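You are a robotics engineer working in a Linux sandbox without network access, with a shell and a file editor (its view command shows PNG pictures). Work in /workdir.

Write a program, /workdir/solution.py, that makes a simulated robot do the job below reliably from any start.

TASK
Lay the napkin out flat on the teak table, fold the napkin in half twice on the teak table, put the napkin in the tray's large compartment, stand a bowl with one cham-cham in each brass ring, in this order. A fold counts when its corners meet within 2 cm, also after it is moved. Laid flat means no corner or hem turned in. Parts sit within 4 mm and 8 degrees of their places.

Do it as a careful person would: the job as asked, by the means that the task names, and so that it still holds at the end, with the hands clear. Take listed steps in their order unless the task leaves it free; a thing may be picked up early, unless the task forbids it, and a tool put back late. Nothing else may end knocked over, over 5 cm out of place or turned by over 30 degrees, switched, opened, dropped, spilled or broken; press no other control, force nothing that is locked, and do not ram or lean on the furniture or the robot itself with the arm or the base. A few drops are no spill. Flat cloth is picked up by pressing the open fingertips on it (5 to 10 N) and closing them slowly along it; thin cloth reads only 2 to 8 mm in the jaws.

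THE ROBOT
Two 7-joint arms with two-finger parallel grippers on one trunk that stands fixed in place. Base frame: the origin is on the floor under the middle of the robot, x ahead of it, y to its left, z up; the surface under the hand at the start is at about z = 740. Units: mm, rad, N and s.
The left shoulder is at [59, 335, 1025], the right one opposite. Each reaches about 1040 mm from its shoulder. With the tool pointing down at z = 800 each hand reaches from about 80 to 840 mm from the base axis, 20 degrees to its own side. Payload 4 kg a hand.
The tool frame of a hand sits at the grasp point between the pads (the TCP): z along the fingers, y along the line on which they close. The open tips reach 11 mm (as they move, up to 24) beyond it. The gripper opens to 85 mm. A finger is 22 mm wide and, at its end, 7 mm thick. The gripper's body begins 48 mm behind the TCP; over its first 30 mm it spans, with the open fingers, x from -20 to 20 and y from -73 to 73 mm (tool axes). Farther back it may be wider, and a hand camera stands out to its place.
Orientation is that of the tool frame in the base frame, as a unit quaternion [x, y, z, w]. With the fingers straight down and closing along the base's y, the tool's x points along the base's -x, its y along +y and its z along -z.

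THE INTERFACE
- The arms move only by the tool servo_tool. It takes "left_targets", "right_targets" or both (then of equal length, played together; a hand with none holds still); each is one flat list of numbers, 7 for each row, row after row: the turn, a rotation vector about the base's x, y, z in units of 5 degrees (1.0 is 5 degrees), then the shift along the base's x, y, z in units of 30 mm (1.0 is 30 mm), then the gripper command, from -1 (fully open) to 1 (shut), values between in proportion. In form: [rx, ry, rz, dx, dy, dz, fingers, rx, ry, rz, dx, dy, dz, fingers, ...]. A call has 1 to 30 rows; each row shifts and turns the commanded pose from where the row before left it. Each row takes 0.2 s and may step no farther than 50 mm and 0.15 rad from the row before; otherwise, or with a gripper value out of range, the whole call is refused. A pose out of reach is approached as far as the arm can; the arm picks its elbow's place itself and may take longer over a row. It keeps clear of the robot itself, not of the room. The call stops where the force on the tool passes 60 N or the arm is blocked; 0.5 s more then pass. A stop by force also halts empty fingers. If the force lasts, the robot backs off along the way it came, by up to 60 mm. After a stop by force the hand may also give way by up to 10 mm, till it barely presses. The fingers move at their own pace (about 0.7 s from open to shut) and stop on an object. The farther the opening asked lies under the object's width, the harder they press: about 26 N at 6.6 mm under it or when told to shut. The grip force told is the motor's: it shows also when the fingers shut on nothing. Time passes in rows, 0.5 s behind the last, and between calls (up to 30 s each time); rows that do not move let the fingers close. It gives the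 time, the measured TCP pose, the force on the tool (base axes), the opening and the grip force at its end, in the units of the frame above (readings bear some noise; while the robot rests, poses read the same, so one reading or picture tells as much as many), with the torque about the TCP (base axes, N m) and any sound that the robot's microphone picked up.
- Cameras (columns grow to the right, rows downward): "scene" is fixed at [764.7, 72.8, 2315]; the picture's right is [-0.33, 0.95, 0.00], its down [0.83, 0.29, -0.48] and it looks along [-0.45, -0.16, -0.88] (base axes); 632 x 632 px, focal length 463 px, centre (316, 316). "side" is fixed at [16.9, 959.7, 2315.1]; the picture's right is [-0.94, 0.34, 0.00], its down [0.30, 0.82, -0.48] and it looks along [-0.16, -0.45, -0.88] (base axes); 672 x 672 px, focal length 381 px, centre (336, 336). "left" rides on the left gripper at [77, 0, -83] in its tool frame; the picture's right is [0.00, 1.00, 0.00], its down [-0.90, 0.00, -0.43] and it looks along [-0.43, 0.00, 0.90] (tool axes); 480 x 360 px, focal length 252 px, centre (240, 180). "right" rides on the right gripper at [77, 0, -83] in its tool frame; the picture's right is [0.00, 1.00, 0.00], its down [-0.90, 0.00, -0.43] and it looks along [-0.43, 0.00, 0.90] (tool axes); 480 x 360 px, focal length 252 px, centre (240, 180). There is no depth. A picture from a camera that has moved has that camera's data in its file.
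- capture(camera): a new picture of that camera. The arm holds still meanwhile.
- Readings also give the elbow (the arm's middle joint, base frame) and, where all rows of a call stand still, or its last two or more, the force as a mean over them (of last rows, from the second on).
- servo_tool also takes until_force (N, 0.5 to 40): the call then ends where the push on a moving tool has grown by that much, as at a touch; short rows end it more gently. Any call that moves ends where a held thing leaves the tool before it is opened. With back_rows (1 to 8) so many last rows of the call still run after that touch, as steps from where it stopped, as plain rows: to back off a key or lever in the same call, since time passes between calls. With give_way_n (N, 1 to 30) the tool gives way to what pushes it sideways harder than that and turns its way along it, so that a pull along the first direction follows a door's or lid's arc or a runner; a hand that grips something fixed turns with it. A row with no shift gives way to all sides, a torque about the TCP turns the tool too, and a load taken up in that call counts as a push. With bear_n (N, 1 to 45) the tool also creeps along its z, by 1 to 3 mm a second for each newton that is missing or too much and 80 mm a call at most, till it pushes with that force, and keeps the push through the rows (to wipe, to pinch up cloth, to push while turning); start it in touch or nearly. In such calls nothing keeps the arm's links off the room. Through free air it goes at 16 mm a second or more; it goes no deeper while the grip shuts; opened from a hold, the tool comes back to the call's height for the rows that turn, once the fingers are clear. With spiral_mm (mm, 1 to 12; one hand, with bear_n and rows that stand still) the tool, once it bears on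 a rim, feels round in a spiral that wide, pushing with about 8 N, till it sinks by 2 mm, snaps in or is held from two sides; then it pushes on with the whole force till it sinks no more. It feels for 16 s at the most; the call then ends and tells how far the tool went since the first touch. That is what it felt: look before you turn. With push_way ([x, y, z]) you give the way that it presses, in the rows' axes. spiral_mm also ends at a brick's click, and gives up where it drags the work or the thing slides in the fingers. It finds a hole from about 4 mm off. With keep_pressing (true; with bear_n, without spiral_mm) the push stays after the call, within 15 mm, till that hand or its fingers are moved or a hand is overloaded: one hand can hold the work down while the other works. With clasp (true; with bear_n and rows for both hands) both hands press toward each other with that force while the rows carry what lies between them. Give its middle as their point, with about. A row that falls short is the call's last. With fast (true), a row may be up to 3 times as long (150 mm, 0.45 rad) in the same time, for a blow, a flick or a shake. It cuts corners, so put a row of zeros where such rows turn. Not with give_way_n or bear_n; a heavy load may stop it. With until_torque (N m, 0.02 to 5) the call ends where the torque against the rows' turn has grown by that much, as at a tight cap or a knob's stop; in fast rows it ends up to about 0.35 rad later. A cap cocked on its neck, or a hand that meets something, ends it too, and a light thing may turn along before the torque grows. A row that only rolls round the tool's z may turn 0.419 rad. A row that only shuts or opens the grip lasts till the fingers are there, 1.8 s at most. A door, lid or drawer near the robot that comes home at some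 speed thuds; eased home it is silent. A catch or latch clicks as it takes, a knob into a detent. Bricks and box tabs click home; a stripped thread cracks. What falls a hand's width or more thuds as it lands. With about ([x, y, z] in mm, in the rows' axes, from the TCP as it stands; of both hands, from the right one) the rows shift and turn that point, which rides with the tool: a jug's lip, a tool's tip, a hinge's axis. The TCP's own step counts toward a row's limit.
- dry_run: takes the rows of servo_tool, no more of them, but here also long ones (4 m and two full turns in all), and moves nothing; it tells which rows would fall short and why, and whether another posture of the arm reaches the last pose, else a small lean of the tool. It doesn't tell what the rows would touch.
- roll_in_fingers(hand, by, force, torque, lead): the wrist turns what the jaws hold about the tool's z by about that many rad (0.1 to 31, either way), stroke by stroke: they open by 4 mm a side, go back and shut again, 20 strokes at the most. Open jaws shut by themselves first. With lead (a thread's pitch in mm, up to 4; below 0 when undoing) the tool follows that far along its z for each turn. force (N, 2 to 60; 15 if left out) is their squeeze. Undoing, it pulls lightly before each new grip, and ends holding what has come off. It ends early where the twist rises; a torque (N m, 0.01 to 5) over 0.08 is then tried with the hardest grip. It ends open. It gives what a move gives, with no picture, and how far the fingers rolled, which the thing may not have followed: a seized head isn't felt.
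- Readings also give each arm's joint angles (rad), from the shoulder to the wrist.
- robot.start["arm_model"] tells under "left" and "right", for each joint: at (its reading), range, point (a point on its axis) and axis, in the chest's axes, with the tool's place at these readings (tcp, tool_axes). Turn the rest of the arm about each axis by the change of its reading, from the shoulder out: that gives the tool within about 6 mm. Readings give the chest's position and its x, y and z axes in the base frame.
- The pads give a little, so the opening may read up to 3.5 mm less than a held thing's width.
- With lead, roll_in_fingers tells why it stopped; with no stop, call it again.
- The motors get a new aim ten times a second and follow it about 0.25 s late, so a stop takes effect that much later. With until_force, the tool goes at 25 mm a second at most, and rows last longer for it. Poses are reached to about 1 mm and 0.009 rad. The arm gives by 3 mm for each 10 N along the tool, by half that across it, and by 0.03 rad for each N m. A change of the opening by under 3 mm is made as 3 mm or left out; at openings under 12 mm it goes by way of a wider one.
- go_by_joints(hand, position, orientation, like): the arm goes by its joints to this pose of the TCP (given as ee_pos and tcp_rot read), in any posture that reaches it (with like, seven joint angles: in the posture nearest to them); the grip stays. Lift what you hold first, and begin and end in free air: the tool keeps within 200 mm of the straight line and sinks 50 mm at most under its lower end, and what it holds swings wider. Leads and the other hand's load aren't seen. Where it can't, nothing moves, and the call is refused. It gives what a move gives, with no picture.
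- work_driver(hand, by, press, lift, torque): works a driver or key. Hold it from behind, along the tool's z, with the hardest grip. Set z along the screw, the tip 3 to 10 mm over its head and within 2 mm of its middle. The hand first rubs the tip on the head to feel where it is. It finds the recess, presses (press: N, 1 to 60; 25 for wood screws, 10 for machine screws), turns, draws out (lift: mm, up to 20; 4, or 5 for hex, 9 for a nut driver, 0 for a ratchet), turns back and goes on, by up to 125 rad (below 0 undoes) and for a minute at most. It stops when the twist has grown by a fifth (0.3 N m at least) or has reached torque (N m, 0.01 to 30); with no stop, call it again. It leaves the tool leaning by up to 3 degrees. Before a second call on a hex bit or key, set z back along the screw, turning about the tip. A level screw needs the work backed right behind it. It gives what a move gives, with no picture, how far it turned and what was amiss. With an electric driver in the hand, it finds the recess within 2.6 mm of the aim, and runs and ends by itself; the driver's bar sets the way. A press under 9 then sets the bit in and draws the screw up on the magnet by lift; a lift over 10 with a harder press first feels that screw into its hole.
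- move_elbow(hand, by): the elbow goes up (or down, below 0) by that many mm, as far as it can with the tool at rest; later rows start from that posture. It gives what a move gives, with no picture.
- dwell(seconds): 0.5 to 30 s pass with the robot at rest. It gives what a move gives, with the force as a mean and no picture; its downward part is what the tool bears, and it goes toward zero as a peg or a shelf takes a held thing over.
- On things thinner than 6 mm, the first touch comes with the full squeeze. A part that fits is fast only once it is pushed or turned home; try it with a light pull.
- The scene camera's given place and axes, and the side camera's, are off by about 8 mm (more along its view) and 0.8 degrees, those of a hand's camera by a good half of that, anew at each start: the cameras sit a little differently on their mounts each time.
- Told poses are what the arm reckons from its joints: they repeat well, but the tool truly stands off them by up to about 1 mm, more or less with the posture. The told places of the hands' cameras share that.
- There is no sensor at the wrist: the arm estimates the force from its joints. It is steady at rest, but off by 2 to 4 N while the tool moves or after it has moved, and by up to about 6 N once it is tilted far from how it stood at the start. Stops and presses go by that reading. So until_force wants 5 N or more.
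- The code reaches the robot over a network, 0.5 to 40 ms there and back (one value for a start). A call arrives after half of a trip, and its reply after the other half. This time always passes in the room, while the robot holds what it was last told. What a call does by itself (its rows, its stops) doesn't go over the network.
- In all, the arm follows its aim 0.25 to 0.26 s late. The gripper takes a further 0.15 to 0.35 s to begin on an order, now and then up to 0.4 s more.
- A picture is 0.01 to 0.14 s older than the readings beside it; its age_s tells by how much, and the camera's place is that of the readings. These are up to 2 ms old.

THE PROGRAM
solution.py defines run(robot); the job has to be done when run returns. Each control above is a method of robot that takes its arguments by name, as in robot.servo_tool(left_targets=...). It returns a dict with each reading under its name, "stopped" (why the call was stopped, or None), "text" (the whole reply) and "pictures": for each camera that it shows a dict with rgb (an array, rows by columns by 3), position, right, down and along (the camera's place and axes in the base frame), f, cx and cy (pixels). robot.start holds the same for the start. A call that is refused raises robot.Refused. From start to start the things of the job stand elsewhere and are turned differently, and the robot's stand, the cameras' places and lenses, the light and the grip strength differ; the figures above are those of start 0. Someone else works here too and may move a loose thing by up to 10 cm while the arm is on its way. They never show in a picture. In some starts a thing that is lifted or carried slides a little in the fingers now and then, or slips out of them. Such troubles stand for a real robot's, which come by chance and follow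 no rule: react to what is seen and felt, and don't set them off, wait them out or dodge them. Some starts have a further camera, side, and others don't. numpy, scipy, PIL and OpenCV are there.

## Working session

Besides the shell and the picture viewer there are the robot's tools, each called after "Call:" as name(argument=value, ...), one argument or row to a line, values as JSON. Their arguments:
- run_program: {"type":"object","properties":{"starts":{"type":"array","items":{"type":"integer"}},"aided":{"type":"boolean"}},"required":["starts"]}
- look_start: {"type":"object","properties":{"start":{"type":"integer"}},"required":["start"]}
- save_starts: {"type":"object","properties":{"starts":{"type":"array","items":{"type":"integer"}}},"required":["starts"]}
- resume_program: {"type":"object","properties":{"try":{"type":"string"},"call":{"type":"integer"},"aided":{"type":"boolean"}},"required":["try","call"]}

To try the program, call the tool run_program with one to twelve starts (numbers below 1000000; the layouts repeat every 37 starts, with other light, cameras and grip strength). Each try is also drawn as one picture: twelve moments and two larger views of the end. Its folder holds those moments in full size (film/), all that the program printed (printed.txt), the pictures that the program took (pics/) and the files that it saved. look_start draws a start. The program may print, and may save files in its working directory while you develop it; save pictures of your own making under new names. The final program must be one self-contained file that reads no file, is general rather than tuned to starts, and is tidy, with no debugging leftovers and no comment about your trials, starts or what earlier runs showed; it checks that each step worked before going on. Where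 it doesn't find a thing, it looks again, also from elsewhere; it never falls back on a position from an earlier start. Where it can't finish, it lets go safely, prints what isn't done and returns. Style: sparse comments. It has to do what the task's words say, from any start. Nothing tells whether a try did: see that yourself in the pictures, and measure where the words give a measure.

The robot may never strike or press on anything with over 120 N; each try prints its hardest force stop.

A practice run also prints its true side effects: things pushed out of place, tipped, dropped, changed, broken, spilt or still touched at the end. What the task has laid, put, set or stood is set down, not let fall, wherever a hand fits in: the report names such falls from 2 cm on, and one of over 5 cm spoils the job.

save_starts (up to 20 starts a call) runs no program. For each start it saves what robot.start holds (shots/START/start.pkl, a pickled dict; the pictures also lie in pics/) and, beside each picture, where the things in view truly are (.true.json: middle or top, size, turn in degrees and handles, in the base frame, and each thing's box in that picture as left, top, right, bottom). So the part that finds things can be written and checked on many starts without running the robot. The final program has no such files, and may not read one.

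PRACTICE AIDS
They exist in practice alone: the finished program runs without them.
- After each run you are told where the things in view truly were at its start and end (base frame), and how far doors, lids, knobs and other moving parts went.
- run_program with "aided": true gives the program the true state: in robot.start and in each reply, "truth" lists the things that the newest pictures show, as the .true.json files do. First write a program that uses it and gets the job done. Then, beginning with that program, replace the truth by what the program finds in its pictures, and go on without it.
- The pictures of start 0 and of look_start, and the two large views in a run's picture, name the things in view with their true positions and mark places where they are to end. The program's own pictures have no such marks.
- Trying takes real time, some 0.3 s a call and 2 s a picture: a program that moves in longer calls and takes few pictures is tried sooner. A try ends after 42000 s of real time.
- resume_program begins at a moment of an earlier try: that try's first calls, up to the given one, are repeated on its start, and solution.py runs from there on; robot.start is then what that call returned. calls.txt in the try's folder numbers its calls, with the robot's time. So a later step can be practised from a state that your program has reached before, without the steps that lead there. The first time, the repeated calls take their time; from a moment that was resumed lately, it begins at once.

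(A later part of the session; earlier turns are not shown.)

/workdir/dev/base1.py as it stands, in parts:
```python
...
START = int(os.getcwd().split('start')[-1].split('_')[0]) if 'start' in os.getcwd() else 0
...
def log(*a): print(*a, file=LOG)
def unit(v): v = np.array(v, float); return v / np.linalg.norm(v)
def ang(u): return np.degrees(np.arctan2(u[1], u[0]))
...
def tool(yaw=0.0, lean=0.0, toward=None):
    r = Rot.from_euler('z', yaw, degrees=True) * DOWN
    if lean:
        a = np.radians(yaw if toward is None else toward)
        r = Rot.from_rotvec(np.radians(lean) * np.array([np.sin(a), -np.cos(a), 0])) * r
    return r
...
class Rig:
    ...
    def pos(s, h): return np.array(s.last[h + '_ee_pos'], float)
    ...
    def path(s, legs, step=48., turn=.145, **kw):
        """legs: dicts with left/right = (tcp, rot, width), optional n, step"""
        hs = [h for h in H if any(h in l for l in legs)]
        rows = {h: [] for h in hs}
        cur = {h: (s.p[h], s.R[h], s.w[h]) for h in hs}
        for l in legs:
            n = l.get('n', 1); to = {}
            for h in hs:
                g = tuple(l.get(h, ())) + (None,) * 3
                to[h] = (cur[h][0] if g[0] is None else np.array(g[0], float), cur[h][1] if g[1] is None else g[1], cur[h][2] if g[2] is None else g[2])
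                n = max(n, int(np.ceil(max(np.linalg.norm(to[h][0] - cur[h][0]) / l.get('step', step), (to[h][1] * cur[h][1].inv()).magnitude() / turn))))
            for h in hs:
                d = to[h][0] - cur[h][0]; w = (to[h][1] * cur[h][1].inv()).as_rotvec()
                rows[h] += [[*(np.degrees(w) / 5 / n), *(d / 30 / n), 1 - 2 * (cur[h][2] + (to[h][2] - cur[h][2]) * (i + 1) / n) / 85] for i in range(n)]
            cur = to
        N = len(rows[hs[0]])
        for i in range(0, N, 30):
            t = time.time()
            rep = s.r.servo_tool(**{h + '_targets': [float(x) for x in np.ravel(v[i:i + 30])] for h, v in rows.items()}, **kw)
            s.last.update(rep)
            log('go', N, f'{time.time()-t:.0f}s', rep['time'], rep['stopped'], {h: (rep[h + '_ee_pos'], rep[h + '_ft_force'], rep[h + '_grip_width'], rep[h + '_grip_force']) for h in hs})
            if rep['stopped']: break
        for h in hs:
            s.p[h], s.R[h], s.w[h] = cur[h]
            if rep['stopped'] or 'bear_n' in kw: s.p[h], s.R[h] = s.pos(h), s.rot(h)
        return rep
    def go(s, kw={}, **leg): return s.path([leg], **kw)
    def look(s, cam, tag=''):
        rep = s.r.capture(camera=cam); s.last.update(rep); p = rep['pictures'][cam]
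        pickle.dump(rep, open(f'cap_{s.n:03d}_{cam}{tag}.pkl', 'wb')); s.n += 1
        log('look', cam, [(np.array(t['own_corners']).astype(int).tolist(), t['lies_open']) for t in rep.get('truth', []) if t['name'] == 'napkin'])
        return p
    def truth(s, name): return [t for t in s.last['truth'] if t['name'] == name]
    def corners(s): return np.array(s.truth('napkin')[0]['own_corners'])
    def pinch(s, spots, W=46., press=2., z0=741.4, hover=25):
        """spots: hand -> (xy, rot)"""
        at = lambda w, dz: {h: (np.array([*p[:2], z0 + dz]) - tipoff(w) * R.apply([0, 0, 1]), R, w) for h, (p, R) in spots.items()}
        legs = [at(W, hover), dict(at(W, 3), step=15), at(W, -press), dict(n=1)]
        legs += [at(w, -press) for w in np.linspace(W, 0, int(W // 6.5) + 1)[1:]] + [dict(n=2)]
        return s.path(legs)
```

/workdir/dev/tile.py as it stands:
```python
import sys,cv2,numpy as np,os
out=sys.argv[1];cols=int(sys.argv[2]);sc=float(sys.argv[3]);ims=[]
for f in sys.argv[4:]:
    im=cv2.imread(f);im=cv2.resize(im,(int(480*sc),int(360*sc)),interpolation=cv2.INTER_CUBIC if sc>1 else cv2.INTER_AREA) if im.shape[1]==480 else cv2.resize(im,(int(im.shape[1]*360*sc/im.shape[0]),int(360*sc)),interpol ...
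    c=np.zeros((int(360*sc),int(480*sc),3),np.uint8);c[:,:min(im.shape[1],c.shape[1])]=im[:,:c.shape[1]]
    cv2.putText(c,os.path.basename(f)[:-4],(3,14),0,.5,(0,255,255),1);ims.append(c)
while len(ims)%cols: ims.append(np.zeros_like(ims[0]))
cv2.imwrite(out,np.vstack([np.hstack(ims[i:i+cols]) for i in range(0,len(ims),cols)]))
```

Call:
run_program(
  starts=[0,37,111,185],
  aided=true,
)

```text
start 0: the program ran to its end; ended at 21 s after 15 calls; force stops 0; side effects: gu napkin is still touched; picture: runs/007_start0/film.png
truly, at the start (base frame, mm): napkin middle [503.0, -54.0, 763.0], its own corners [[580.0, -128.0, 741.0], [569.0, -22.0, 741.0], [517.0, 51.0, 741.0], [397.0, -136.0, 741.0]], 28% lying open; teak table top [633.0, -42.0, 740.0], turned 90.0 degrees; tray's large compartment top [584.0, -350.0, 744.0], turned 90.0 degrees; steel katori bowl middle [538.0, 360.0, 754.0], turned -87.0 degrees; coconut cham-cham middle [681.0, 274.0, 755.0], turned 168.0 degrees; steel katori bowl middle [400.0, 163.0, 754.0], turned -167.0 degrees; coconut cham-cham middle [670.0, 220.0, 755.0], turned 168.0 degrees; teal tray middle [533.0, -350.0, 749.0], turned -90.0 degrees; sweets plate middle [675.0, 247.0, 748.0], turned 78.0 degrees; large brass crown middle [555.0, 555.0, 747.0], turned -90.0 degrees; chrome bezel middle [665.0, 522.0, 743.0], turned -90.0 degrees
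truly, at the end (base frame, mm): napkin middle [455.0, -67.0, 979.0], its own corners [[470.0, -216.0, 827.0], [490.0, 61.0, 831.0], [471.0, 46.0, 1087.0], [444.0, -219.0, 1080.0]], 6% lying open; teak table top [633.0, -42.0, 740.0], turned 90.0 degrees; tray's large compartment top [584.0, -350.0, 744.0], turned 90.0 degrees; steel katori bowl middle [538.0, 360.0, 754.0], turned -87.0 degrees; coconut cham-cham middle [681.0, 274.0, 755.0], turned 168.0 degrees; steel katori bowl middle [400.0, 163.0, 754.0], turned -167.0 degrees; coconut cham-cham middle [670.0, 220.0, 755.0], turned 168.0 degrees; teal tray middle [533.0, -350.0, 749.0], turned -90.0 degrees

start 37: the program ran to its end; ended at 25 s after 15 calls; force stops 0; side effects: gu napkin is still touched; picture: runs/007_start37/film.png
truly, at the start (base frame, mm): napkin middle [503.0, -54.0, 763.0], its own corners [[580.0, -128.0, 741.0], [569.0, -22.0, 741.0], [517.0, 51.0, 741.0], [397.0, -135.0, 741.0]], 28% lying open; teak table top [633.0, -42.0, 740.0], turned 90.0 degrees; tray's large compartment top [584.0, -350.0, 744.0], turned 90.0 degrees; steel katori bowl middle [538.0, 360.0, 754.0], turned -87.0 degrees; coconut cham-cham middle [681.0, 274.0, 755.0], turned 168.0 degrees; steel katori bowl middle [400.0, 164.0, 754.0], turned -166.0 degrees; coconut cham-cham middle [670.0, 220.0, 755.0], turned 168.0 degrees; teal tray middle [533.0, -350.0, 749.0], turned -90.0 degrees; sweets plate middle [675.0, 247.0, 748.0], turned 78.0 degrees
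truly, at the end (base frame, mm): napkin middle [452.0, -69.0, 977.0], its own corners [[466.0, -219.0, 827.0], [483.0, 50.0, 828.0], [469.0, 43.0, 1084.0], [444.0, -220.0, 1080.0]], 7% lying open; teak table top [633.0, -42.0, 740.0], turned 90.0 degrees; tray's large compartment top [584.0, -350.0, 744.0], turned 90.0 degrees; steel katori bowl middle [538.0, 360.0, 754.0], turned -87.0 degrees; coconut cham-cham middle [681.0, 274.0, 755.0], turned 168.0 degrees; steel katori bowl middle [400.0, 164.0, 754.0], turned -166.0 degrees; coconut cham-cham middle [670.0, 220.0, 755.0], turned 168.0 degrees; teal tray middle [533.0, -350.0, 749.0], turned -90.0 degrees

start 111: the program ran to its end; ended at 31 s after 21 calls; force stops 0; side effects: gu napkin is still touched; picture: runs/007_start111/film.png
truly, at the start (base frame, mm): napkin middle [503.0, -54.0, 763.0], its own corners [[580.0, -128.0, 741.0], [569.0, -22.0, 741.0], [517.0, 51.0, 741.0], [397.0, -135.0, 741.0]], 28% lying open; teak table top [633.0, -42.0, 740.0], turned 90.0 degrees; tray's large compartment top [584.0, -350.0, 744.0], turned 90.0 degrees; steel katori bowl middle [538.0, 360.0, 754.0], turned -87.0 degrees; coconut cham-cham middle [681.0, 274.0, 755.0], turned 168.0 degrees; steel katori bowl middle [400.0, 164.0, 754.0], turned -166.0 degrees; coconut cham-cham middle [670.0, 220.0, 755.0], turned 168.0 degrees; sweets plate middle [675.0, 247.0, 748.0], turned 78.0 degrees; teal tray middle [533.0, -350.0, 749.0], turned -90.0 degrees; large brass crown middle [555.0, 555.0, 747.0], turned -90.0 degrees; chrome bezel middle [665.0, 522.0, 743.0], turned -90.0 degrees
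truly, at the end (base frame, mm): napkin middle [462.0, -233.0, 925.0], its own corners [[419.0, -293.0, 833.0], [519.0, -181.0, 741.0], [426.0, -290.0, 868.0], [443.0, -266.0, 1081.0]], 17% lying open; teak table top [633.0, -42.0, 740.0], turned 90.0 degrees; tray's large compartment top [584.0, -350.0, 744.0], turned 90.0 degrees; steel katori bowl middle [538.0, 360.0, 754.0], turned -87.0 degrees; coconut cham-cham middle [681.0, 274.0, 755.0], turned 168.0 degrees; steel katori bowl middle [400.0, 164.0, 754.0], turned -166.0 degrees; coconut cham-cham middle [670.0, 220.0, 755.0], turned 168.0 degrees; teal tray middle [533.0, -350.0, 749.0], turned -90.0 degrees

start 185: the program ran to its end; ended at 24 s after 21 calls; force stops 0; side effects: gu napkin is still touched; picture: runs/007_start185/film.png
truly, at the start (base frame, mm): napkin middle [503.0, -54.0, 763.0], its own corners [[580.0, -128.0, 741.0], [569.0, -22.0, 741.0], [517.0, 51.0, 741.0], [397.0, -135.0, 741.0]], 28% lying open; teak table top [633.0, -42.0, 740.0], turned 90.0 degrees; tray's large compartment top [584.0, -350.0, 744.0], turned 90.0 degrees; steel katori bowl middle [538.0, 360.0, 754.0], turned -87.0 degrees; coconut cham-cham middle [681.0, 274.0, 755.0], turned 168.0 degrees; steel katori bowl middle [400.0, 164.0, 754.0], turned -166.0 degrees; coconut cham-cham middle [670.0, 220.0, 755.0], turned 168.0 degrees; teal tray middle [533.0, -350.0, 749.0], turned -90.0 degrees; sweets plate middle [675.0, 247.0, 748.0], turned 78.0 degrees
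truly, at the end (base frame, mm): napkin middle [454.0, -226.0, 916.0], its own corners [[414.0, -293.0, 834.0], [521.0, -165.0, 741.0], [421.0, -260.0, 848.0], [442.0, -266.0, 1082.0]], 17% lying open; teak table top [633.0, -42.0, 740.0], turned 90.0 degrees; tray's large compartment top [584.0, -350.0, 744.0], turned 90.0 degrees; steel katori bowl middle [538.0, 360.0, 754.0], turned -87.0 degrees; coconut cham-cham middle [681.0, 274.0, 755.0], turned 168.0 degrees; steel katori bowl middle [485.0, 182.0, 754.0], turned -167.0 degrees; coconut cham-cham middle [670.0, 220.0, 755.0], turned 168.0 degrees; teal tray middle [533.0, -350.0, 749.0], turned -90.0 degrees
```

```bash
cd /workdir; for s in 0 111; do cut -c1-230 runs/007_start$s/log.txt | head -14; echo; done; python3 dev/tile.py dev/t.png 4 .85 $(for s in 0; do ls runs/007_start$s/pics/*.png | grep -v /000_ ; done) $(ls runs/007_start111/pics/*.png | grep -v /000_ | head -2)  $(ls runs/007_start185/pics/*.png | grep -v /000_ | head -3)
```

```text
go 10 6s 2.6 None {'left': ([489.5, 227.1, 899.6], [0.6, -0.1, 1.3], 46.4, 0.1), 'right': ([423.9, -114.4, 799.1], [1.1, -0.1, 1.1], 46.4, 0.1)}
go 14 42s 7.8 None {'right': ([424.3, -114.2, 765.6], [0.7, -0.5, 4.3], 2.0, 23.6)}
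go 11 30s 10.5 None {'left': ([489.8, 126.2, 829.5], [-0.1, 0.1, 2.0], 46.4, 0.1), 'right': ([424.7, -144.6, 775.8], [-1.0, 1.2, 0.4], 2.0, 23.4)}
look left [([[582, -124, 741], [570, -23, 741], [505, 57, 751], [412, -159, 741]], 0.31)]
go 2 10s 11.4 None {'left': ([477.7, 32.7, 829.7], [0.0, 0.9, 0.1], 46.4, 0.2)}
go 14 46s 16.3 None {'left': ([478.2, 32.1, 765.8], [-0.5, 0.3, 7.2], 2.0, 25.7)}
go 13 29s 19.6 None {'left': ([449.7, 44.4, 1120.1], [0.0, -0.4, 0.9], 2.0, 25.5), 'right': ([450.0, -194.1, 1120.6], [-0.3, 0.3, -1.3], 2.0, 23.6)}
look left [([[474, -215, 828], [491, 61, 831], [469, 37, 1087], [442, -208, 1082]], 0.1)]
look right [([[475, -215, 828], [490, 61, 831], [469, 37, 1087], [442, -208, 1082]], 0.1)]
look scene [([[475, -215, 828], [489, 61, 831], [469, 37, 1087], [442, -208, 1082]], 0.1)]
go 1 7s 20.4 None {'left': ([450.6, 50.2, 1120.0], [-0.3, -3.2, 1.0], 2.0, 25.6), 'right': ([450.2, -200.1, 1120.2], [-1.0, 2.6, -0.8], 2.0, 24.0)}
go 1 7s 21.2 None {'left': ([449.9, 54.7, 1119.7], [-0.7, -8.7, 1.2], 2.0, 25.2), 'right': ([449.4, -204.6, 1120.3], [-0.7, 7.1, -0.3], 2.0, 23.5)}
look left [([[469, -216, 827], [489, 60, 830], [471, 45, 1087], [444, -219, 1080]], 0.06)]
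look right [([[470, -216, 827], [490, 60, 831], [471, 45, 1087], [444, -219, 1080]], 0.06)]

go 10 9s 2.6 None {'left': ([487.4, 222.6, 899.5], [0.0, 0.5, -0.7], 54.8, 0.1), 'right': ([428.4, -112.9, 799.1], [0.0, 0.4, 0.4], 54.8, 0.1)}
go 15 48s 7.7 None {'right': ([428.7, -112.5, 765.1], [-1.0, 0.3, 4.8], 1.9, 28.9)}
go 11 29s 10.4 None {'left': ([487.6, 122.7, 829.4], [0.1, 0.2, 0.4], 54.8, 0.0), 'right': ([428.9, -143.2, 775.1], [-0.6, 1.0, -0.8], 1.9, 28.7)}
look left [([[581, -123, 741], [569, -22, 741], [509, 55, 752], [417, -158, 741]], 0.3)]
go 3 10s 11.6 None {'left': ([480.0, 27.2, 828.8], [0.8, 0.0, -0.7], 54.8, 0.1)}
go 15 90s 21.7 None {'left': ([479.6, 25.3, 765.1], [-1.5, -0.7, 5.0], 0.0, 11.0)}
go 13 29s 25.0 None {'left': ([449.6, 44.0, 1119.3], [0.0, 0.3, 0.0], 0.0, 10.7), 'right': ([450.6, -195.0, 1120.6], [-0.6, -0.1, -1.3], 1.9, 29.2)}
look left [([[410, -222, 834], [517, -141, 741], [417, -223, 866], [444, -210, 1082]], 0.17)]
look right [([[410, -221, 833], [517, -138, 741], [417, -222, 865], [444, -210, 1082]], 0.17)]
look scene [([[411, -221, 833], [517, -134, 741], [418, -222, 865], [444, -210, 1082]], 0.17)]
go 1 7s 25.9 None {'left': ([449.4, 51.6, 1118.8], [0.5, -1.2, 0.4], 0.0, 10.7), 'right': ([450.5, -202.0, 1119.9], [-1.0, 0.7, -0.5], 1.9, 28.9)}
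go 1 5s 26.6 None {'left': ([449.9, 58.2, 1119.1], [0.4, -0.3, 0.2], 0.0, 11.2), 'right': ([450.3, -208.8, 1120.2], [-1.0, 1.2, -0.7], 1.9, 28.6)}
go 1 5s 27.4 None {'left': ([450.2, 65.7, 1118.7], [0.1, 0.5, 0.5], 0.0, 11.4), 'right': ([449.7, -215.4, 1119.8], [-0.2, 1.0, -0.9], 1.9, 28.6)}
go 1 6s 28.1 None {'left': ([450.1, 72.7, 1118.6], [0.2, 0.8, -1.0], 0.0, 11.0), 'right': ([450.3, -222.6, 1120.2], [0.4, 1.3, 0.1], 1.9, 28.9)}
```

View /workdir/dev/t.png

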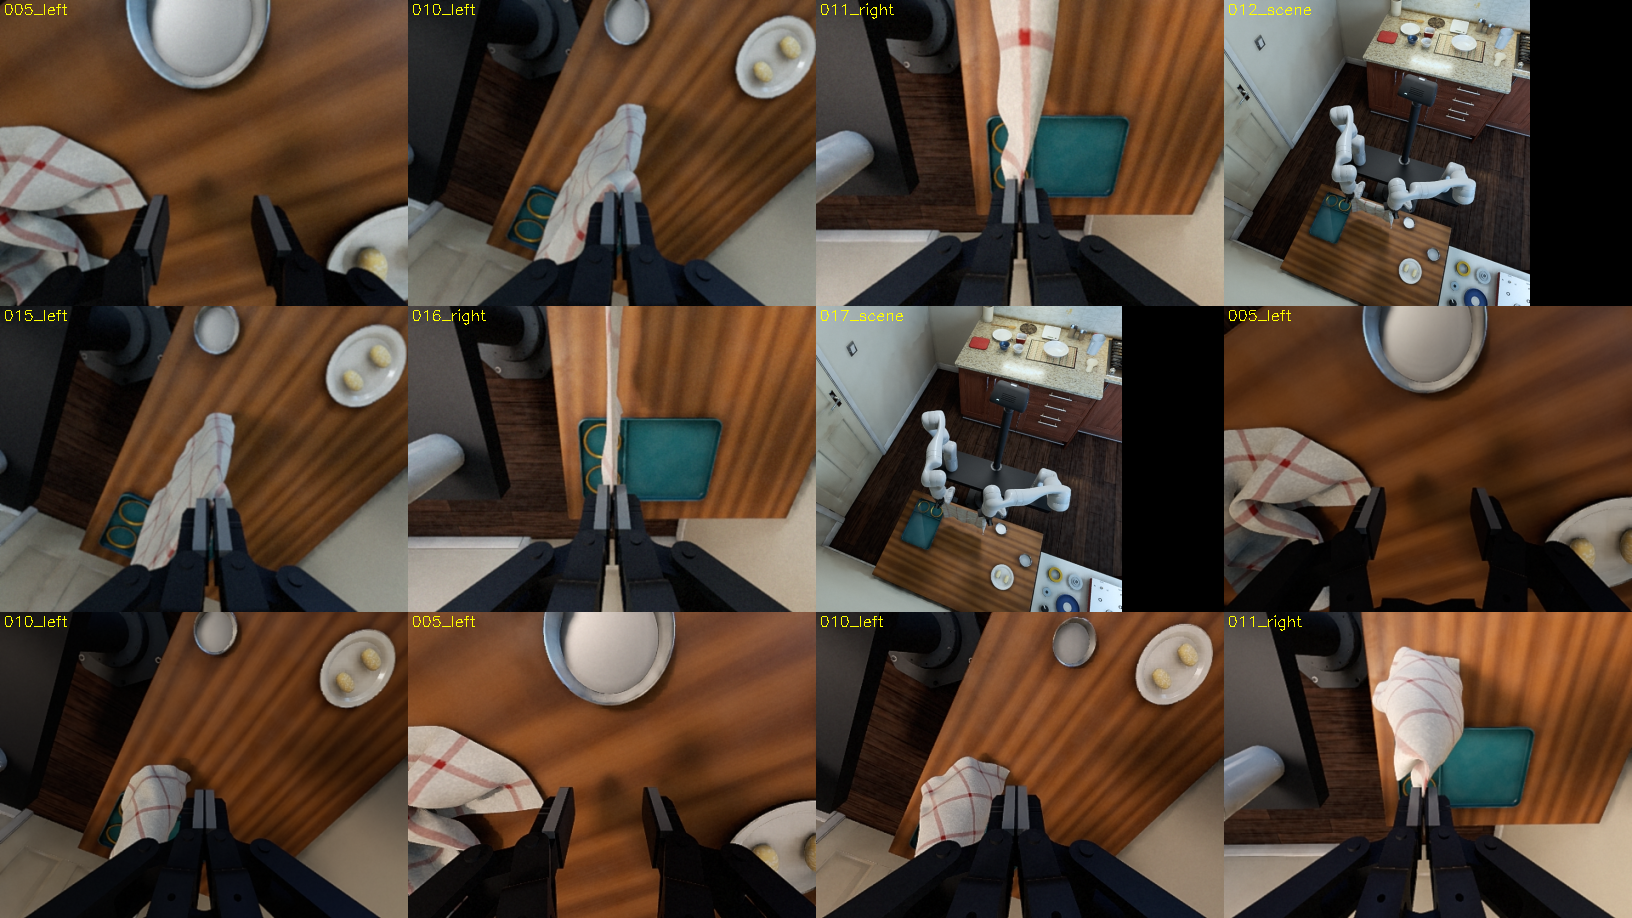

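```bash
cd /workdir; cat > dev/e5.py <<'E'
def run(robot):
    g = Rig(robot)
    def two(x, z, w=None, hw=127, **k): return dict(left=([x, -65 + hw, z], tool(-90), w), right=([x, -65 - hw, z], tool(-90), w), **k)
    g.path([two(715, 1080, step=40), two(715, 1045, n=2), dict(n=2)])
    g.look('scene')
    g.path([two(610, 920, step=30), two(480, 800, step=30), two(410, 772, step=25)])
    g.look('scene'); g.look('left'); g.look('right')
    g.path([two(410, 770, 50, n=3), two(410, 830, step=30)])
    g.path([dict(left=([450, 300, 1000], tool(0), 85), right=([560, -65, 980], tool(0, -25), 85))])
    g.look('right')
E
cat dev/base1.py dev/e5.py > solution.py; tail -3 runs/007_start0/calls.txt
```

```text
13 21.2 s capture
14 21.2 s capture
15 21.2 s capture
```

Call:
resume_program(
  try="runs/007_start0",
  call=15,
  aided=true,
)

```text
start 0: the program ran to its end; ended at 33 s after 9 calls; force stops 0; side effects: gu napkin on the floor; picture: runs/008_start0/film.png
truly, at the start (base frame, mm): napkin middle [503.0, -54.0, 763.0], its own corners [[580.0, -128.0, 741.0], [569.0, -22.0, 741.0], [517.0, 51.0, 741.0], [397.0, -136.0, 741.0]], 28% lying open; teak table top [633.0, -42.0, 740.0], turned 90.0 degrees; tray's large compartment top [584.0, -350.0, 744.0], turned 90.0 degrees; steel katori bowl middle [538.0, 360.0, 754.0], turned -87.0 degrees; coconut cham-cham middle [681.0, 274.0, 755.0], turned 168.0 degrees; steel katori bowl middle [400.0, 163.0, 754.0], turned -167.0 degrees; coconut cham-cham middle [670.0, 220.0, 755.0], turned 168.0 degrees; teal tray middle [533.0, -350.0, 749.0], turned -90.0 degrees; sweets plate middle [675.0, 247.0, 748.0], turned 78.0 degrees; large brass crown middle [555.0, 555.0, 747.0], turned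 -90.0 degrees; chrome bezel middle [665.0, 522.0, 743.0], turned -90.0 degrees
truly, at the end (base frame, mm): napkin middle [520.0, -27.0, 6.0], its own corners [[408.0, -199.0, 1.0], [387.0, 104.0, 1.0], [602.0, 85.0, 9.0], [671.0, -91.0, 1.0]], 65% lying open; teak table top [633.0, -42.0, 740.0], turned 90.0 degrees; tray's large compartment top [584.0, -350.0, 744.0], turned 90.0 degrees; steel katori bowl middle [538.0, 360.0, 754.0], turned -87.0 degrees; coconut cham-cham middle [681.0, 274.0, 755.0], turned 168.0 degrees; steel katori bowl middle [400.0, 163.0, 754.0], turned -167.0 degrees; coconut cham-cham middle [670.0, 220.0, 755.0], turned 168.0 degrees; teal tray middle [533.0, -350.0, 749.0], turned -90.0 degrees
```

```bash
cd /workdir; cut -c1-230 runs/008_start0/log.txt
```

```text
go 11 15s 22.6 None {'left': ([495.4, 56.2, 1112.1], [-0.2, -7.2, 1.6], 2.0, 25.9), 'right': ([524.6, -201.1, 1109.2], [-1.7, 6.6, 0.3], 2.0, 23.0)}
look scene [([[570, -201, 820], [534, 58, 823], [516, 45, 1080], [519, -215, 1069]], 0.09)]
go 16 37s 26.6 None {'left': ([191.3, 56.2, 839.3], [1.2, -7.9, 1.1], 2.0, 25.6), 'right': ([222.0, -201.2, 837.1], [-0.7, 6.4, 0.3], 2.0, 23.4)}
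look scene [([[436, -207, 741], [421, 98, 741], [213, 46, 810], [216, -216, 798]], 0.7)]
look left [([[436, -207, 741], [421, 98, 741], [213, 46, 810], [216, -216, 798]], 0.7)]
look right [([[436, -207, 741], [421, 98, 741], [213, 46, 810], [216, -216, 798]], 0.7)]
go 5 22s 30.4 None {'left': ([191.2, 60.3, 896.7], [0.7, -1.8, 0.2], 50.0, 0.0), 'right': ([220.6, -204.6, 893.4], [0.0, 0.1, -1.4], 50.0, 0.1)}
go 12 5s 33.3 None {'left': ([229.7, 297.1, 1067.1], [-0.7, -0.9, 0.2], 85.2, 0.1), 'right': ([371.0, -77.3, 1043.3], [-0.1, -0.6, -0.3], 84.8, 0.0)}
look right [([[408, -199, 1], [387, 104, 1], [602, 85, 9], [671, -91, 1]], 0.65)]
```

View /workdir/runs/008_start0/film.png

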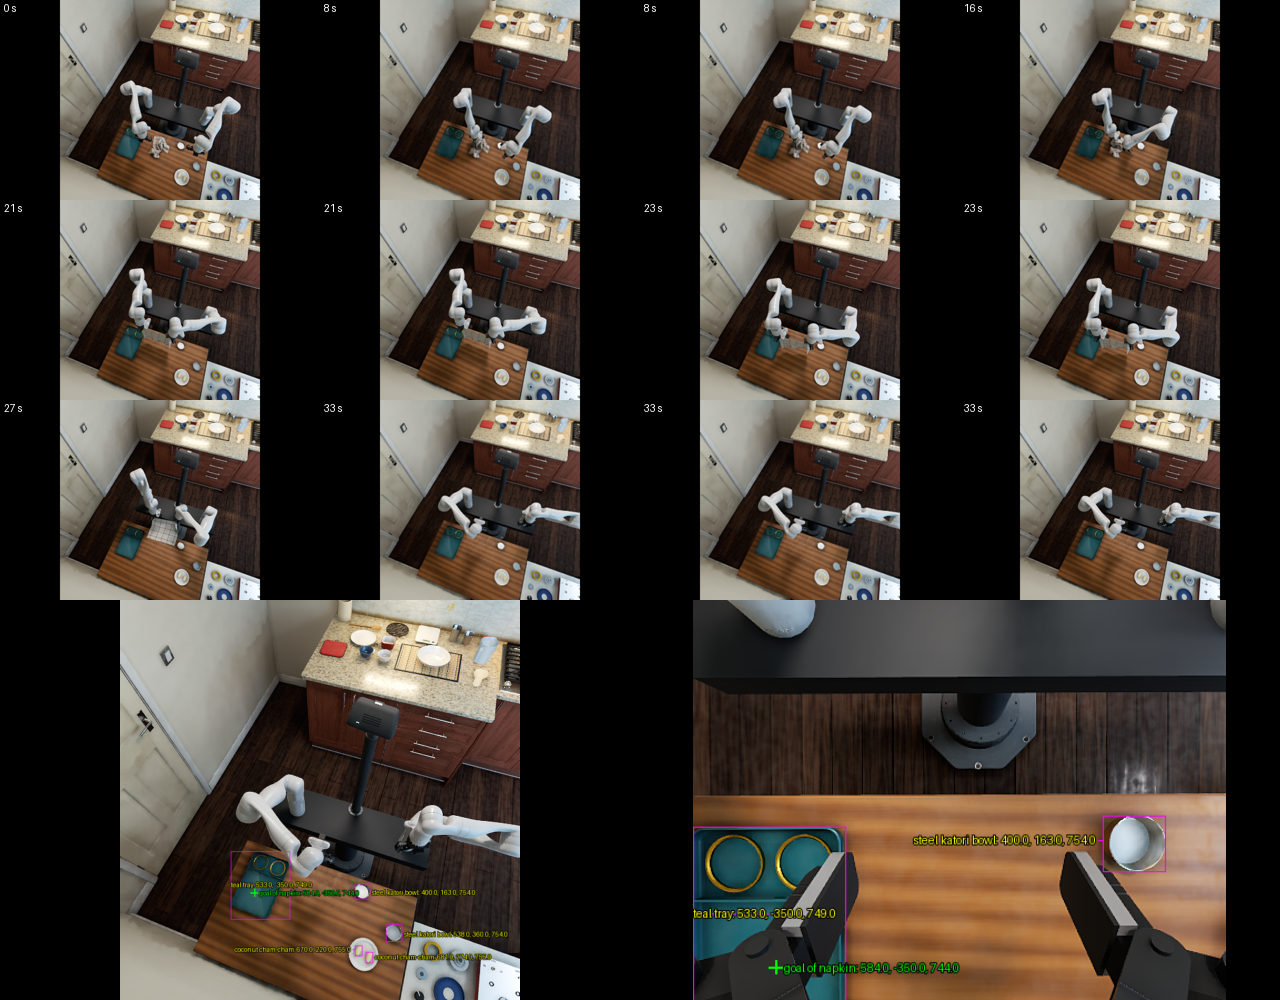

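```bash
cd /workdir
python3 - <<'E'
s=open('dev/base1.py').read()
s=s.replace("""            if rep['stopped']: break
        for h in hs:
            s.p[h], s.R[h], s.w[h] = cur[h]
""","""            odd = [l for l in rep['text'].split('\\n') if not any(k in l for k in ('_ee_pos', '_tcp_rot', 'ft_force', '_torque', '_grip_', 'joint angles', '_elbow', 'chest', 'time:', 'joints allow', 'mean force'))]
            if odd: log('   !', odd)
            if rep['stopped']: break
        for h in hs:
            s.p[h], s.R[h], s.w[h] = cur[h]
            if not rep['stopped'] and np.linalg.norm(s.p[h] - s.pos(h)) > 12: raise RuntimeError('short')
""")
open('dev/base1.py','w').write(s)
E
cat > dev/e6.py <<'E'
def lay(g, drop):
    c = g.corners()[:, :2]; W = 46
    a, b = unit([.97, .23]), unit([-.27, .96])
    pr = c[3] + (W / 2 + 9) * a + 14 * b
    a2, b2 = unit([-.45, -.89]), unit([-.93, .35])
    pl = c[2] + (W / 2 + 9) * a2 + 14 * b2
    Rr = tool(ang(a) - 90)
    g.go(right=([*pr, 800], Rr, W), left=([pl[0], pl[1] + 200, 900], tool(-20), W))
    g.pinch({'right': (pr, Rr)}, W, 2)
    g.go(right=([pr[0], pr[1] - 30, 775], tool(-90)), left=([pl[0], pl[1] + 20, 830], tool(ang(a2) + 90 + 0)), step=30)
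    g.look('left')
    d = g.corners()[2, :2] - c[2]
    g.pinch({'left': (pl + d, g.R['left'])}, W, 2)
    def two(x, z, w=None, hw=127, **k): return dict(left=([x, -65 + hw, z], tool(90), w), right=([x, -65 - hw, z], tool(-90), w), **k)
    g.path([dict(right=([450, -185, 900], tool(-90)), left=([450, 50, 900], tool(20)), step=30), two(560, 1080, hw=118)])
    for hw in range(123, 150, 4):
        rep = g.go(**two(560, 1080, hw=hw))
        if rep['right_ft_force'][1] - rep['left_ft_force'][1] > 5: break
    hw -= 1
    g.path([two(700, 1070, hw=hw, step=30), two(700, 1045, hw=hw, n=2), two(610, 920, hw=hw, step=30), two(480, 800, hw=hw, step=30), two(425, 765 + drop, hw=hw, step=25)])
    g.look('left'); g.look('right')
    g.path([two(425, 765 + drop, 50, hw=hw, n=3), dict(n=2), two(425, 850, hw=hw, step=30)])
    g.look('left'); g.look('right')
def over(g, x=560):
    g.path([dict(left=([450, 300, 1000], tool(60), 85), right=([x, -65, 980], tool(0, -25), 85))])
    g.look('right')
def fold1(g, mode, W=46):
    c = g.corners()[:, :2]
    o = np.argsort(c[:, 0]); near, far = c[o[:2]], c[o[2:]]
    near = near[np.argsort(near[:, 1])]; far = far[np.argsort(far[:, 1])]
    a = unit(far.mean(0) - near.mean(0)); b = unit(near[1] - near[0])
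    if mode == 'x': ia, ib, yl, yr = W / 2 + 9, 14, 90, -90
    if mode == 'y': ia, ib, yl, yr = 14, W / 2 + 9, 0, 0
    if mode == 'd': ia, ib, yl, yr = .707 * (W / 2 + 16), .707 * (W / 2 + 16), 45, -45
    S = {'right': (near[0] + ia * a + ib * b, tool(ang(a) + yr)), 'left': (near[1] + ia * a - ib * b, tool(ang(a) + yl))}
    g.path([{h: ([*p, 830], R, W) for h, (p, R) in S.items()}])
    g.pinch(S, W, 2)
    back = {'x': 42, 'y': 22, 'd': 35}[mode]
    E = {'right': far[0] - back * a + ib * b, 'left': far[1] - back * a - ib * b}
    legs = [dict({h: ([*(S[h][0] + t * (E[h] - S[h][0])), 765 + z],) for h in H}, step=25) for t, z in [(.06, 35), (.25, 80), (.5, 105), (.75, 75), (.93, 35), (1, 15)]]
    g.path(legs)
    g.look('left'); g.look('right')
    g.path([dict({h: (None, None, 40) for h in H}, n=3), dict(n=2), dict({h: (g.p[h] + [0, 0, 80],) for h in H}, step=25)])
    g.look('left'); g.look('right')
def run(robot):
    g = Rig(robot); v = START // 37
    lay(g, [5, 15, 25, 5, 15, 25][v])
    over(g)
    if g.truth('napkin')[0]['lies_open'] > .9:
        fold1(g, 'xydxyd'[v])
        over(g, 600)
E
cat dev/base1.py dev/e6.py > solution.py
```

```text
(no output)
```

Call:
run_program(
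  starts=[0,37,74,111,148,185],
  aided=true,
)

```text
start 0: the program crashed; ended at 25 s after 14 calls; force stops 0; side effects: gu napkin is still touched; picture: runs/009_start0/film.png
truly, at the start (base frame, mm): napkin middle [503.0, -54.0, 763.0], its own corners [[580.0, -128.0, 741.0], [569.0, -22.0, 741.0], [517.0, 51.0, 741.0], [397.0, -136.0, 741.0]], 28% lying open; teak table top [633.0, -42.0, 740.0], turned 90.0 degrees; tray's large compartment top [584.0, -350.0, 744.0], turned 90.0 degrees; steel katori bowl middle [538.0, 360.0, 754.0], turned -87.0 degrees; coconut cham-cham middle [681.0, 274.0, 755.0], turned 168.0 degrees; steel katori bowl middle [400.0, 163.0, 754.0], turned -167.0 degrees; coconut cham-cham middle [670.0, 220.0, 755.0], turned 168.0 degrees; teal tray middle [533.0, -350.0, 749.0], turned -90.0 degrees; sweets plate middle [675.0, 247.0, 748.0], turned 78.0 degrees; large brass crown middle [555.0, 555.0, 747.0], turned -90.0 degrees; chrome bezel middle [665.0, 522.0, 743.0], turned -90.0 degrees
truly, at the end (base frame, mm): napkin middle [664.0, -177.0, 871.0], its own corners [[684.0, -258.0, 784.0], [608.0, -72.0, 741.0], [693.0, -260.0, 805.0], [671.0, -225.0, 1031.0]], 19% lying open; teak table top [633.0, -42.0, 740.0], turned 90.0 degrees; tray's large compartment top [584.0, -350.0, 744.0], turned 90.0 degrees; steel katori bowl middle [538.0, 360.0, 754.0], turned -87.0 degrees; coconut cham-cham middle [681.0, 274.0, 755.0], turned 168.0 degrees; steel katori bowl middle [400.0, 163.0, 754.0], turned -167.0 degrees; coconut cham-cham middle [670.0, 220.0, 755.0], turned 168.0 degrees; sweets plate middle [675.0, 247.0, 748.0], turned 78.0 degrees; teal tray middle [533.0, -350.0, 749.0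], turned -90.0 degrees
Traceback (most recent call last):
  File "solution.py", line 115, in run
    lay(g, [5, 15, 25, 5, 15, 25][v])
    ~~~^^^^^^^^^^^^^^^^^^^^^^^^^^^^^^
  File "solution.py", line 88, in lay
    g.path([two(700, 1070, hw=hw, step=30), two(700, 1045, hw=hw, n=2), two(610, 920, hw=hw, step=30), two(480, 800, hw=hw, step=30), two(425, 765 + drop, hw=hw, step=25)])
    ~~~~~~^^^^^^^^^^^^^^^^^^^^^^^^^^^^^^^^^^^^^^^^^^^^^^^^^^^^^^^^^^^^^^^^^^^^^^^^^^^^^^^^^^^^^^^^^^^^^^^^^^^^^^^^^^^^^^^^^^^^^^^^^^^^^^^^^^^^^^^^^^^^^^^^^^^^^^^^^^^^^^^^^^
  File "solution.py", line 52, in path
    if not rep['stopped'] and np.linalg.norm(s.p[h] - s.pos(h)) > 12: raise RuntimeError('short')
                                                                      ^^^^^^^^^^^^^^^^^^^^^^^^^^^
RuntimeError: short

start 37: the program crashed; ended at 25 s after 14 calls; force stops 0; side effects: gu napkin is still touched; picture: runs/009_start37/film.png
truly, at the start (base frame, mm): napkin middle [503.0, -54.0, 763.0], its own corners [[580.0, -128.0, 741.0], [569.0, -22.0, 741.0], [517.0, 51.0, 741.0], [397.0, -135.0, 741.0]], 28% lying open; teak table top [633.0, -42.0, 740.0], turned 90.0 degrees; tray's large compartment top [584.0, -350.0, 744.0], turned 90.0 degrees; steel katori bowl middle [538.0, 360.0, 754.0], turned -87.0 degrees; coconut cham-cham middle [681.0, 274.0, 755.0], turned 168.0 degrees; steel katori bowl middle [400.0, 164.0, 754.0], turned -166.0 degrees; coconut cham-cham middle [670.0, 220.0, 755.0], turned 168.0 degrees; teal tray middle [533.0, -350.0, 749.0], turned -90.0 degrees; sweets plate middle [675.0, 247.0, 748.0], turned 78.0 degrees
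truly, at the end (base frame, mm): napkin middle [673.0, -185.0, 883.0], its own corners [[687.0, -242.0, 789.0], [606.0, -181.0, 741.0], [627.0, -165.0, 806.0], [661.0, -226.0, 1035.0]], 12% lying open; teak table top [633.0, -42.0, 740.0], turned 90.0 degrees; tray's large compartment top [584.0, -350.0, 744.0], turned 90.0 degrees; steel katori bowl middle [538.0, 360.0, 754.0], turned -87.0 degrees; coconut cham-cham middle [681.0, 274.0, 755.0], turned 168.0 degrees; steel katori bowl middle [400.0, 164.0, 754.0], turned -166.0 degrees; coconut cham-cham middle [670.0, 220.0, 755.0], turned 168.0 degrees; sweets plate middle [675.0, 247.0, 748.0], turned 78.0 degrees; teal tray middle [533.0, -350.0, 749.0], turned -90.0 degrees
Traceback (most recent call last):
  File "solution.py", line 115, in run
    lay(g, [5, 15, 25, 5, 15, 25][v])
    ~~~^^^^^^^^^^^^^^^^^^^^^^^^^^^^^^
  File "solution.py", line 88, in lay
    g.path([two(700, 1070, hw=hw, step=30), two(700, 1045, hw=hw, n=2), two(610, 920, hw=hw, step=30), two(480, 800, hw=hw, step=30), two(425, 765 + drop, hw=hw, step=25)])
    ~~~~~~^^^^^^^^^^^^^^^^^^^^^^^^^^^^^^^^^^^^^^^^^^^^^^^^^^^^^^^^^^^^^^^^^^^^^^^^^^^^^^^^^^^^^^^^^^^^^^^^^^^^^^^^^^^^^^^^^^^^^^^^^^^^^^^^^^^^^^^^^^^^^^^^^^^^^^^^^^^^^^^^^^
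  File "solution.py", line 52, in path
    if not rep['stopped'] and np.linalg.norm(s.p[h] - s.pos(h)) > 12: raise RuntimeError('short')
                                                                      ^^^^^^^^^^^^^^^^^^^^^^^^^^^
RuntimeError: short

start 74: the program crashed; ended at 25 s after 14 calls; force stops 0; side effects: gu napkin is still touched; picture: runs/009_start74/film.png
truly, at the start (base frame, mm): napkin middle [503.0, -54.0, 763.0], its own corners [[580.0, -128.0, 741.0], [569.0, -22.0, 741.0], [517.0, 51.0, 741.0], [397.0, -136.0, 741.0]], 28% lying open; teak table top [633.0, -42.0, 740.0], turned 90.0 degrees; tray's large compartment top [584.0, -350.0, 744.0], turned 90.0 degrees; steel katori bowl middle [538.0, 360.0, 754.0], turned -87.0 degrees; coconut cham-cham middle [681.0, 274.0, 755.0], turned 168.0 degrees; steel katori bowl middle [400.0, 163.0, 754.0], turned -167.0 degrees; coconut cham-cham middle [670.0, 220.0, 755.0], turned 168.0 degrees; teal tray middle [533.0, -350.0, 749.0], turned -90.0 degrees; sweets plate middle [675.0, 247.0, 748.0], turned 78.0 degrees; large brass crown middle [555.0, 555.0, 747.0], turned -90.0 degrees; chrome bezel middle [665.0, 522.0, 743.0], turned -90.0 degrees
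truly, at the end (base frame, mm): napkin middle [676.0, -185.0, 883.0], its own corners [[688.0, -235.0, 788.0], [602.0, -186.0, 741.0], [652.0, -135.0, 804.0], [661.0, -225.0, 1035.0]], 12% lying open; teak table top [633.0, -42.0, 740.0], turned 90.0 degrees; tray's large compartment top [584.0, -350.0, 744.0], turned 90.0 degrees; steel katori bowl middle [538.0, 360.0, 754.0], turned -87.0 degrees; coconut cham-cham middle [681.0, 274.0, 755.0], turned 168.0 degrees; steel katori bowl middle [400.0, 163.0, 754.0], turned -167.0 degrees; coconut cham-cham middle [670.0, 220.0, 755.0], turned 168.0 degrees; sweets plate middle [675.0, 247.0, 748.0], turned 78.0 degrees; teal tray middle [533.0, -350.0, 749.0], turned -90.0 degrees
Traceback (most recent call last):
  File "solution.py", line 115, in run
    lay(g, [5, 15, 25, 5, 15, 25][v])
    ~~~^^^^^^^^^^^^^^^^^^^^^^^^^^^^^^
  File "solution.py", line 88, in lay
    g.path([two(700, 1070, hw=hw, step=30), two(700, 1045, hw=hw, n=2), two(610, 920, hw=hw, step=30), two(480, 800, hw=hw, step=30), two(425, 765 + drop, hw=hw, step=25)])
    ~~~~~~^^^^^^^^^^^^^^^^^^^^^^^^^^^^^^^^^^^^^^^^^^^^^^^^^^^^^^^^^^^^^^^^^^^^^^^^^^^^^^^^^^^^^^^^^^^^^^^^^^^^^^^^^^^^^^^^^^^^^^^^^^^^^^^^^^^^^^^^^^^^^^^^^^^^^^^^^^^^^^^^^^
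  File "solution.py", line 52, in path
    if not rep['stopped'] and np.linalg.norm(s.p[h] - s.pos(h)) > 12: raise RuntimeError('short')
                                                                      ^^^^^^^^^^^^^^^^^^^^^^^^^^^
RuntimeError: short

start 111: the program crashed; ended at 25 s after 14 calls; force stops 0; side effects: gu napkin is still touched; picture: runs/009_start111/film.png
truly, at the start (base frame, mm): napkin middle [503.0, -54.0, 763.0], its own corners [[580.0, -128.0, 741.0], [569.0, -22.0, 741.0], [517.0, 51.0, 741.0], [397.0, -135.0, 741.0]], 28% lying open; teak table top [633.0, -42.0, 740.0], turned 90.0 degrees; tray's large compartment top [584.0, -350.0, 744.0], turned 90.0 degrees; steel katori bowl middle [538.0, 360.0, 754.0], turned -87.0 degrees; coconut cham-cham middle [681.0, 274.0, 755.0], turned 168.0 degrees; steel katori bowl middle [400.0, 164.0, 754.0], turned -166.0 degrees; coconut cham-cham middle [670.0, 220.0, 755.0], turned 168.0 degrees; sweets plate middle [675.0, 247.0, 748.0], turned 78.0 degrees; teal tray middle [533.0, -350.0, 749.0], turned -90.0 degrees; large brass crown middle [555.0, 555.0, 747.0], turned -90.0 degrees; chrome bezel middle [665.0, 522.0, 743.0], turned -90.0 degrees
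truly, at the end (base frame, mm): napkin middle [663.0, -181.0, 888.0], its own corners [[700.0, -239.0, 793.0], [605.0, -95.0, 741.0], [692.0, -233.0, 824.0], [667.0, -226.0, 1032.0]], 19% lying open; teak table top [633.0, -42.0, 740.0], turned 90.0 degrees; tray's large compartment top [584.0, -350.0, 744.0], turned 90.0 degrees; steel katori bowl middle [538.0, 360.0, 754.0], turned -87.0 degrees; coconut cham-cham middle [681.0, 274.0, 755.0], turned 168.0 degrees; steel katori bowl middle [400.0, 164.0, 754.0], turned -166.0 degrees; coconut cham-cham middle [670.0, 220.0, 755.0], turned 168.0 degrees; sweets plate middle [675.0, 247.0, 748.0], turned 78.0 degrees; teal tray middle [533.0, -350.0, 749.0], turned -90.0 degrees
Traceback (most recent call last):
  File "solution.py", line 115, in run
    lay(g, [5, 15, 25, 5, 15, 25][v])
    ~~~^^^^^^^^^^^^^^^^^^^^^^^^^^^^^^
  File "solution.py", line 88, in lay
    g.path([two(700, 1070, hw=hw, step=30), two(700, 1045, hw=hw, n=2), two(610, 920, hw=hw, step=30), two(480, 800, hw=hw, step=30), two(425, 765 + drop, hw=hw, step=25)])
    ~~~~~~^^^^^^^^^^^^^^^^^^^^^^^^^^^^^^^^^^^^^^^^^^^^^^^^^^^^^^^^^^^^^^^^^^^^^^^^^^^^^^^^^^^^^^^^^^^^^^^^^^^^^^^^^^^^^^^^^^^^^^^^^^^^^^^^^^^^^^^^^^^^^^^^^^^^^^^^^^^^^^^^^^
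  File "solution.py", line 52, in path
    if not rep['stopped'] and np.linalg.norm(s.p[h] - s.pos(h)) > 12: raise RuntimeError('short')
                                                                      ^^^^^^^^^^^^^^^^^^^^^^^^^^^
RuntimeError: short

start 148: the program crashed; ended at 23 s after 9 calls; force stops 0; side effects: gu napkin is still touched; picture: runs/009_start148/film.png
truly, at the start (base frame, mm): napkin middle [503.0, -54.0, 763.0], its own corners [[580.0, -128.0, 741.0], [569.0, -22.0, 741.0], [517.0, 51.0, 741.0], [397.0, -135.0, 741.0]], 28% lying open; teak table top [633.0, -42.0, 740.0], turned 90.0 degrees; tray's large compartment top [584.0, -350.0, 744.0], turned 90.0 degrees; steel katori bowl middle [538.0, 360.0, 754.0], turned -87.0 degrees; coconut cham-cham middle [681.0, 274.0, 755.0], turned 168.0 degrees; steel katori bowl middle [400.0, 164.0, 754.0], turned -166.0 degrees; coconut cham-cham middle [670.0, 220.0, 755.0], turned 168.0 degrees; teal tray middle [533.0, -350.0, 749.0], turned -90.0 degrees; sweets plate middle [675.0, 247.0, 748.0], turned 78.0 degrees
truly, at the end (base frame, mm): napkin middle [662.0, -50.0, 933.0], its own corners [[702.0, -191.0, 781.0], [643.0, 88.0, 789.0], [643.0, 81.0, 1043.0], [666.0, -205.0, 1032.0]], 12% lying open; teak table top [633.0, -42.0, 740.0], turned 90.0 degrees; tray's large compartment top [584.0, -350.0, 744.0], turned 90.0 degrees; steel katori bowl middle [538.0, 360.0, 754.0], turned -87.0 degrees; coconut cham-cham middle [681.0, 274.0, 755.0], turned 168.0 degrees; steel katori bowl middle [400.0, 164.0, 754.0], turned -166.0 degrees; coconut cham-cham middle [670.0, 220.0, 755.0], turned 168.0 degrees; sweets plate middle [675.0, 247.0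, 748.0], turned 78.0 degrees; teal tray middle [533.0, -350.0, 749.0], turned -90.0 degrees
Traceback (most recent call last):
  File "solution.py", line 115, in run
    lay(g, [5, 15, 25, 5, 15, 25][v])
    ~~~^^^^^^^^^^^^^^^^^^^^^^^^^^^^^^
  File "solution.py", line 88, in lay
    g.path([two(700, 1070, hw=hw, step=30), two(700, 1045, hw=hw, n=2), two(610, 920, hw=hw, step=30), two(480, 800, hw=hw, step=30), two(425, 765 + drop, hw=hw, step=25)])
    ~~~~~~^^^^^^^^^^^^^^^^^^^^^^^^^^^^^^^^^^^^^^^^^^^^^^^^^^^^^^^^^^^^^^^^^^^^^^^^^^^^^^^^^^^^^^^^^^^^^^^^^^^^^^^^^^^^^^^^^^^^^^^^^^^^^^^^^^^^^^^^^^^^^^^^^^^^^^^^^^^^^^^^^^
  File "solution.py", line 52, in path
    if not rep['stopped'] and np.linalg.norm(s.p[h] - s.pos(h)) > 12: raise RuntimeError('short')
                                                                      ^^^^^^^^^^^^^^^^^^^^^^^^^^^
RuntimeError: short

start 185: the program crashed; ended at 26 s after 14 calls; force stops 0; side effects: gu napkin is still touched; picture: runs/009_start185/film.png
truly, at the start (base frame, mm): napkin middle [503.0, -54.0, 763.0], its own corners [[580.0, -128.0, 741.0], [569.0, -22.0, 741.0], [517.0, 51.0, 741.0], [397.0, -135.0, 741.0]], 28% lying open; teak table top [633.0, -42.0, 740.0], turned 90.0 degrees; tray's large compartment top [584.0, -350.0, 744.0], turned 90.0 degrees; steel katori bowl middle [538.0, 360.0, 754.0], turned -87.0 degrees; coconut cham-cham middle [681.0, 274.0, 755.0], turned 168.0 degrees; steel katori bowl middle [400.0, 164.0, 754.0], turned -166.0 degrees; coconut cham-cham middle [670.0, 220.0, 755.0], turned 168.0 degrees; teal tray middle [533.0, -350.0, 749.0], turned -90.0 degrees; sweets plate middle [675.0, 247.0, 748.0], turned 78.0 degrees
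truly, at the end (base frame, mm): napkin middle [663.0, -180.0, 888.0], its own corners [[707.0, -239.0, 793.0], [614.0, -91.0, 741.0], [685.0, -227.0, 815.0], [667.0, -225.0, 1032.0]], 19% lying open; teak table top [633.0, -42.0, 740.0], turned 90.0 degrees; tray's large compartment top [584.0, -350.0, 744.0], turned 90.0 degrees; steel katori bowl middle [538.0, 360.0, 754.0], turned -87.0 degrees; coconut cham-cham middle [681.0, 274.0, 755.0], turned 168.0 degrees; steel katori bowl middle [400.0, 164.0, 754.0], turned -166.0 degrees; coconut cham-cham middle [670.0, 220.0, 755.0], turned 168.0 degrees; sweets plate middle [675.0, 247.0, 748.0], turned 78.0 degrees; teal tray middle [533.0, -350.0, 749.0], turned -90.0 degrees
Traceback (most recent call last):
  File "solution.py", line 115, in run
    lay(g, [5, 15, 25, 5, 15, 25][v])
    ~~~^^^^^^^^^^^^^^^^^^^^^^^^^^^^^^
  File "solution.py", line 88, in lay
    g.path([two(700, 1070, hw=hw, step=30), two(700, 1045, hw=hw, n=2), two(610, 920, hw=hw, step=30), two(480, 800, hw=hw, step=30), two(425, 765 + drop, hw=hw, step=25)])
    ~~~~~~^^^^^^^^^^^^^^^^^^^^^^^^^^^^^^^^^^^^^^^^^^^^^^^^^^^^^^^^^^^^^^^^^^^^^^^^^^^^^^^^^^^^^^^^^^^^^^^^^^^^^^^^^^^^^^^^^^^^^^^^^^^^^^^^^^^^^^^^^^^^^^^^^^^^^^^^^^^^^^^^^^
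  File "solution.py", line 52, in path
    if not rep['stopped'] and np.linalg.norm(s.p[h] - s.pos(h)) > 12: raise RuntimeError('short')
                                                                      ^^^^^^^^^^^^^^^^^^^^^^^^^^^
RuntimeError: short
```

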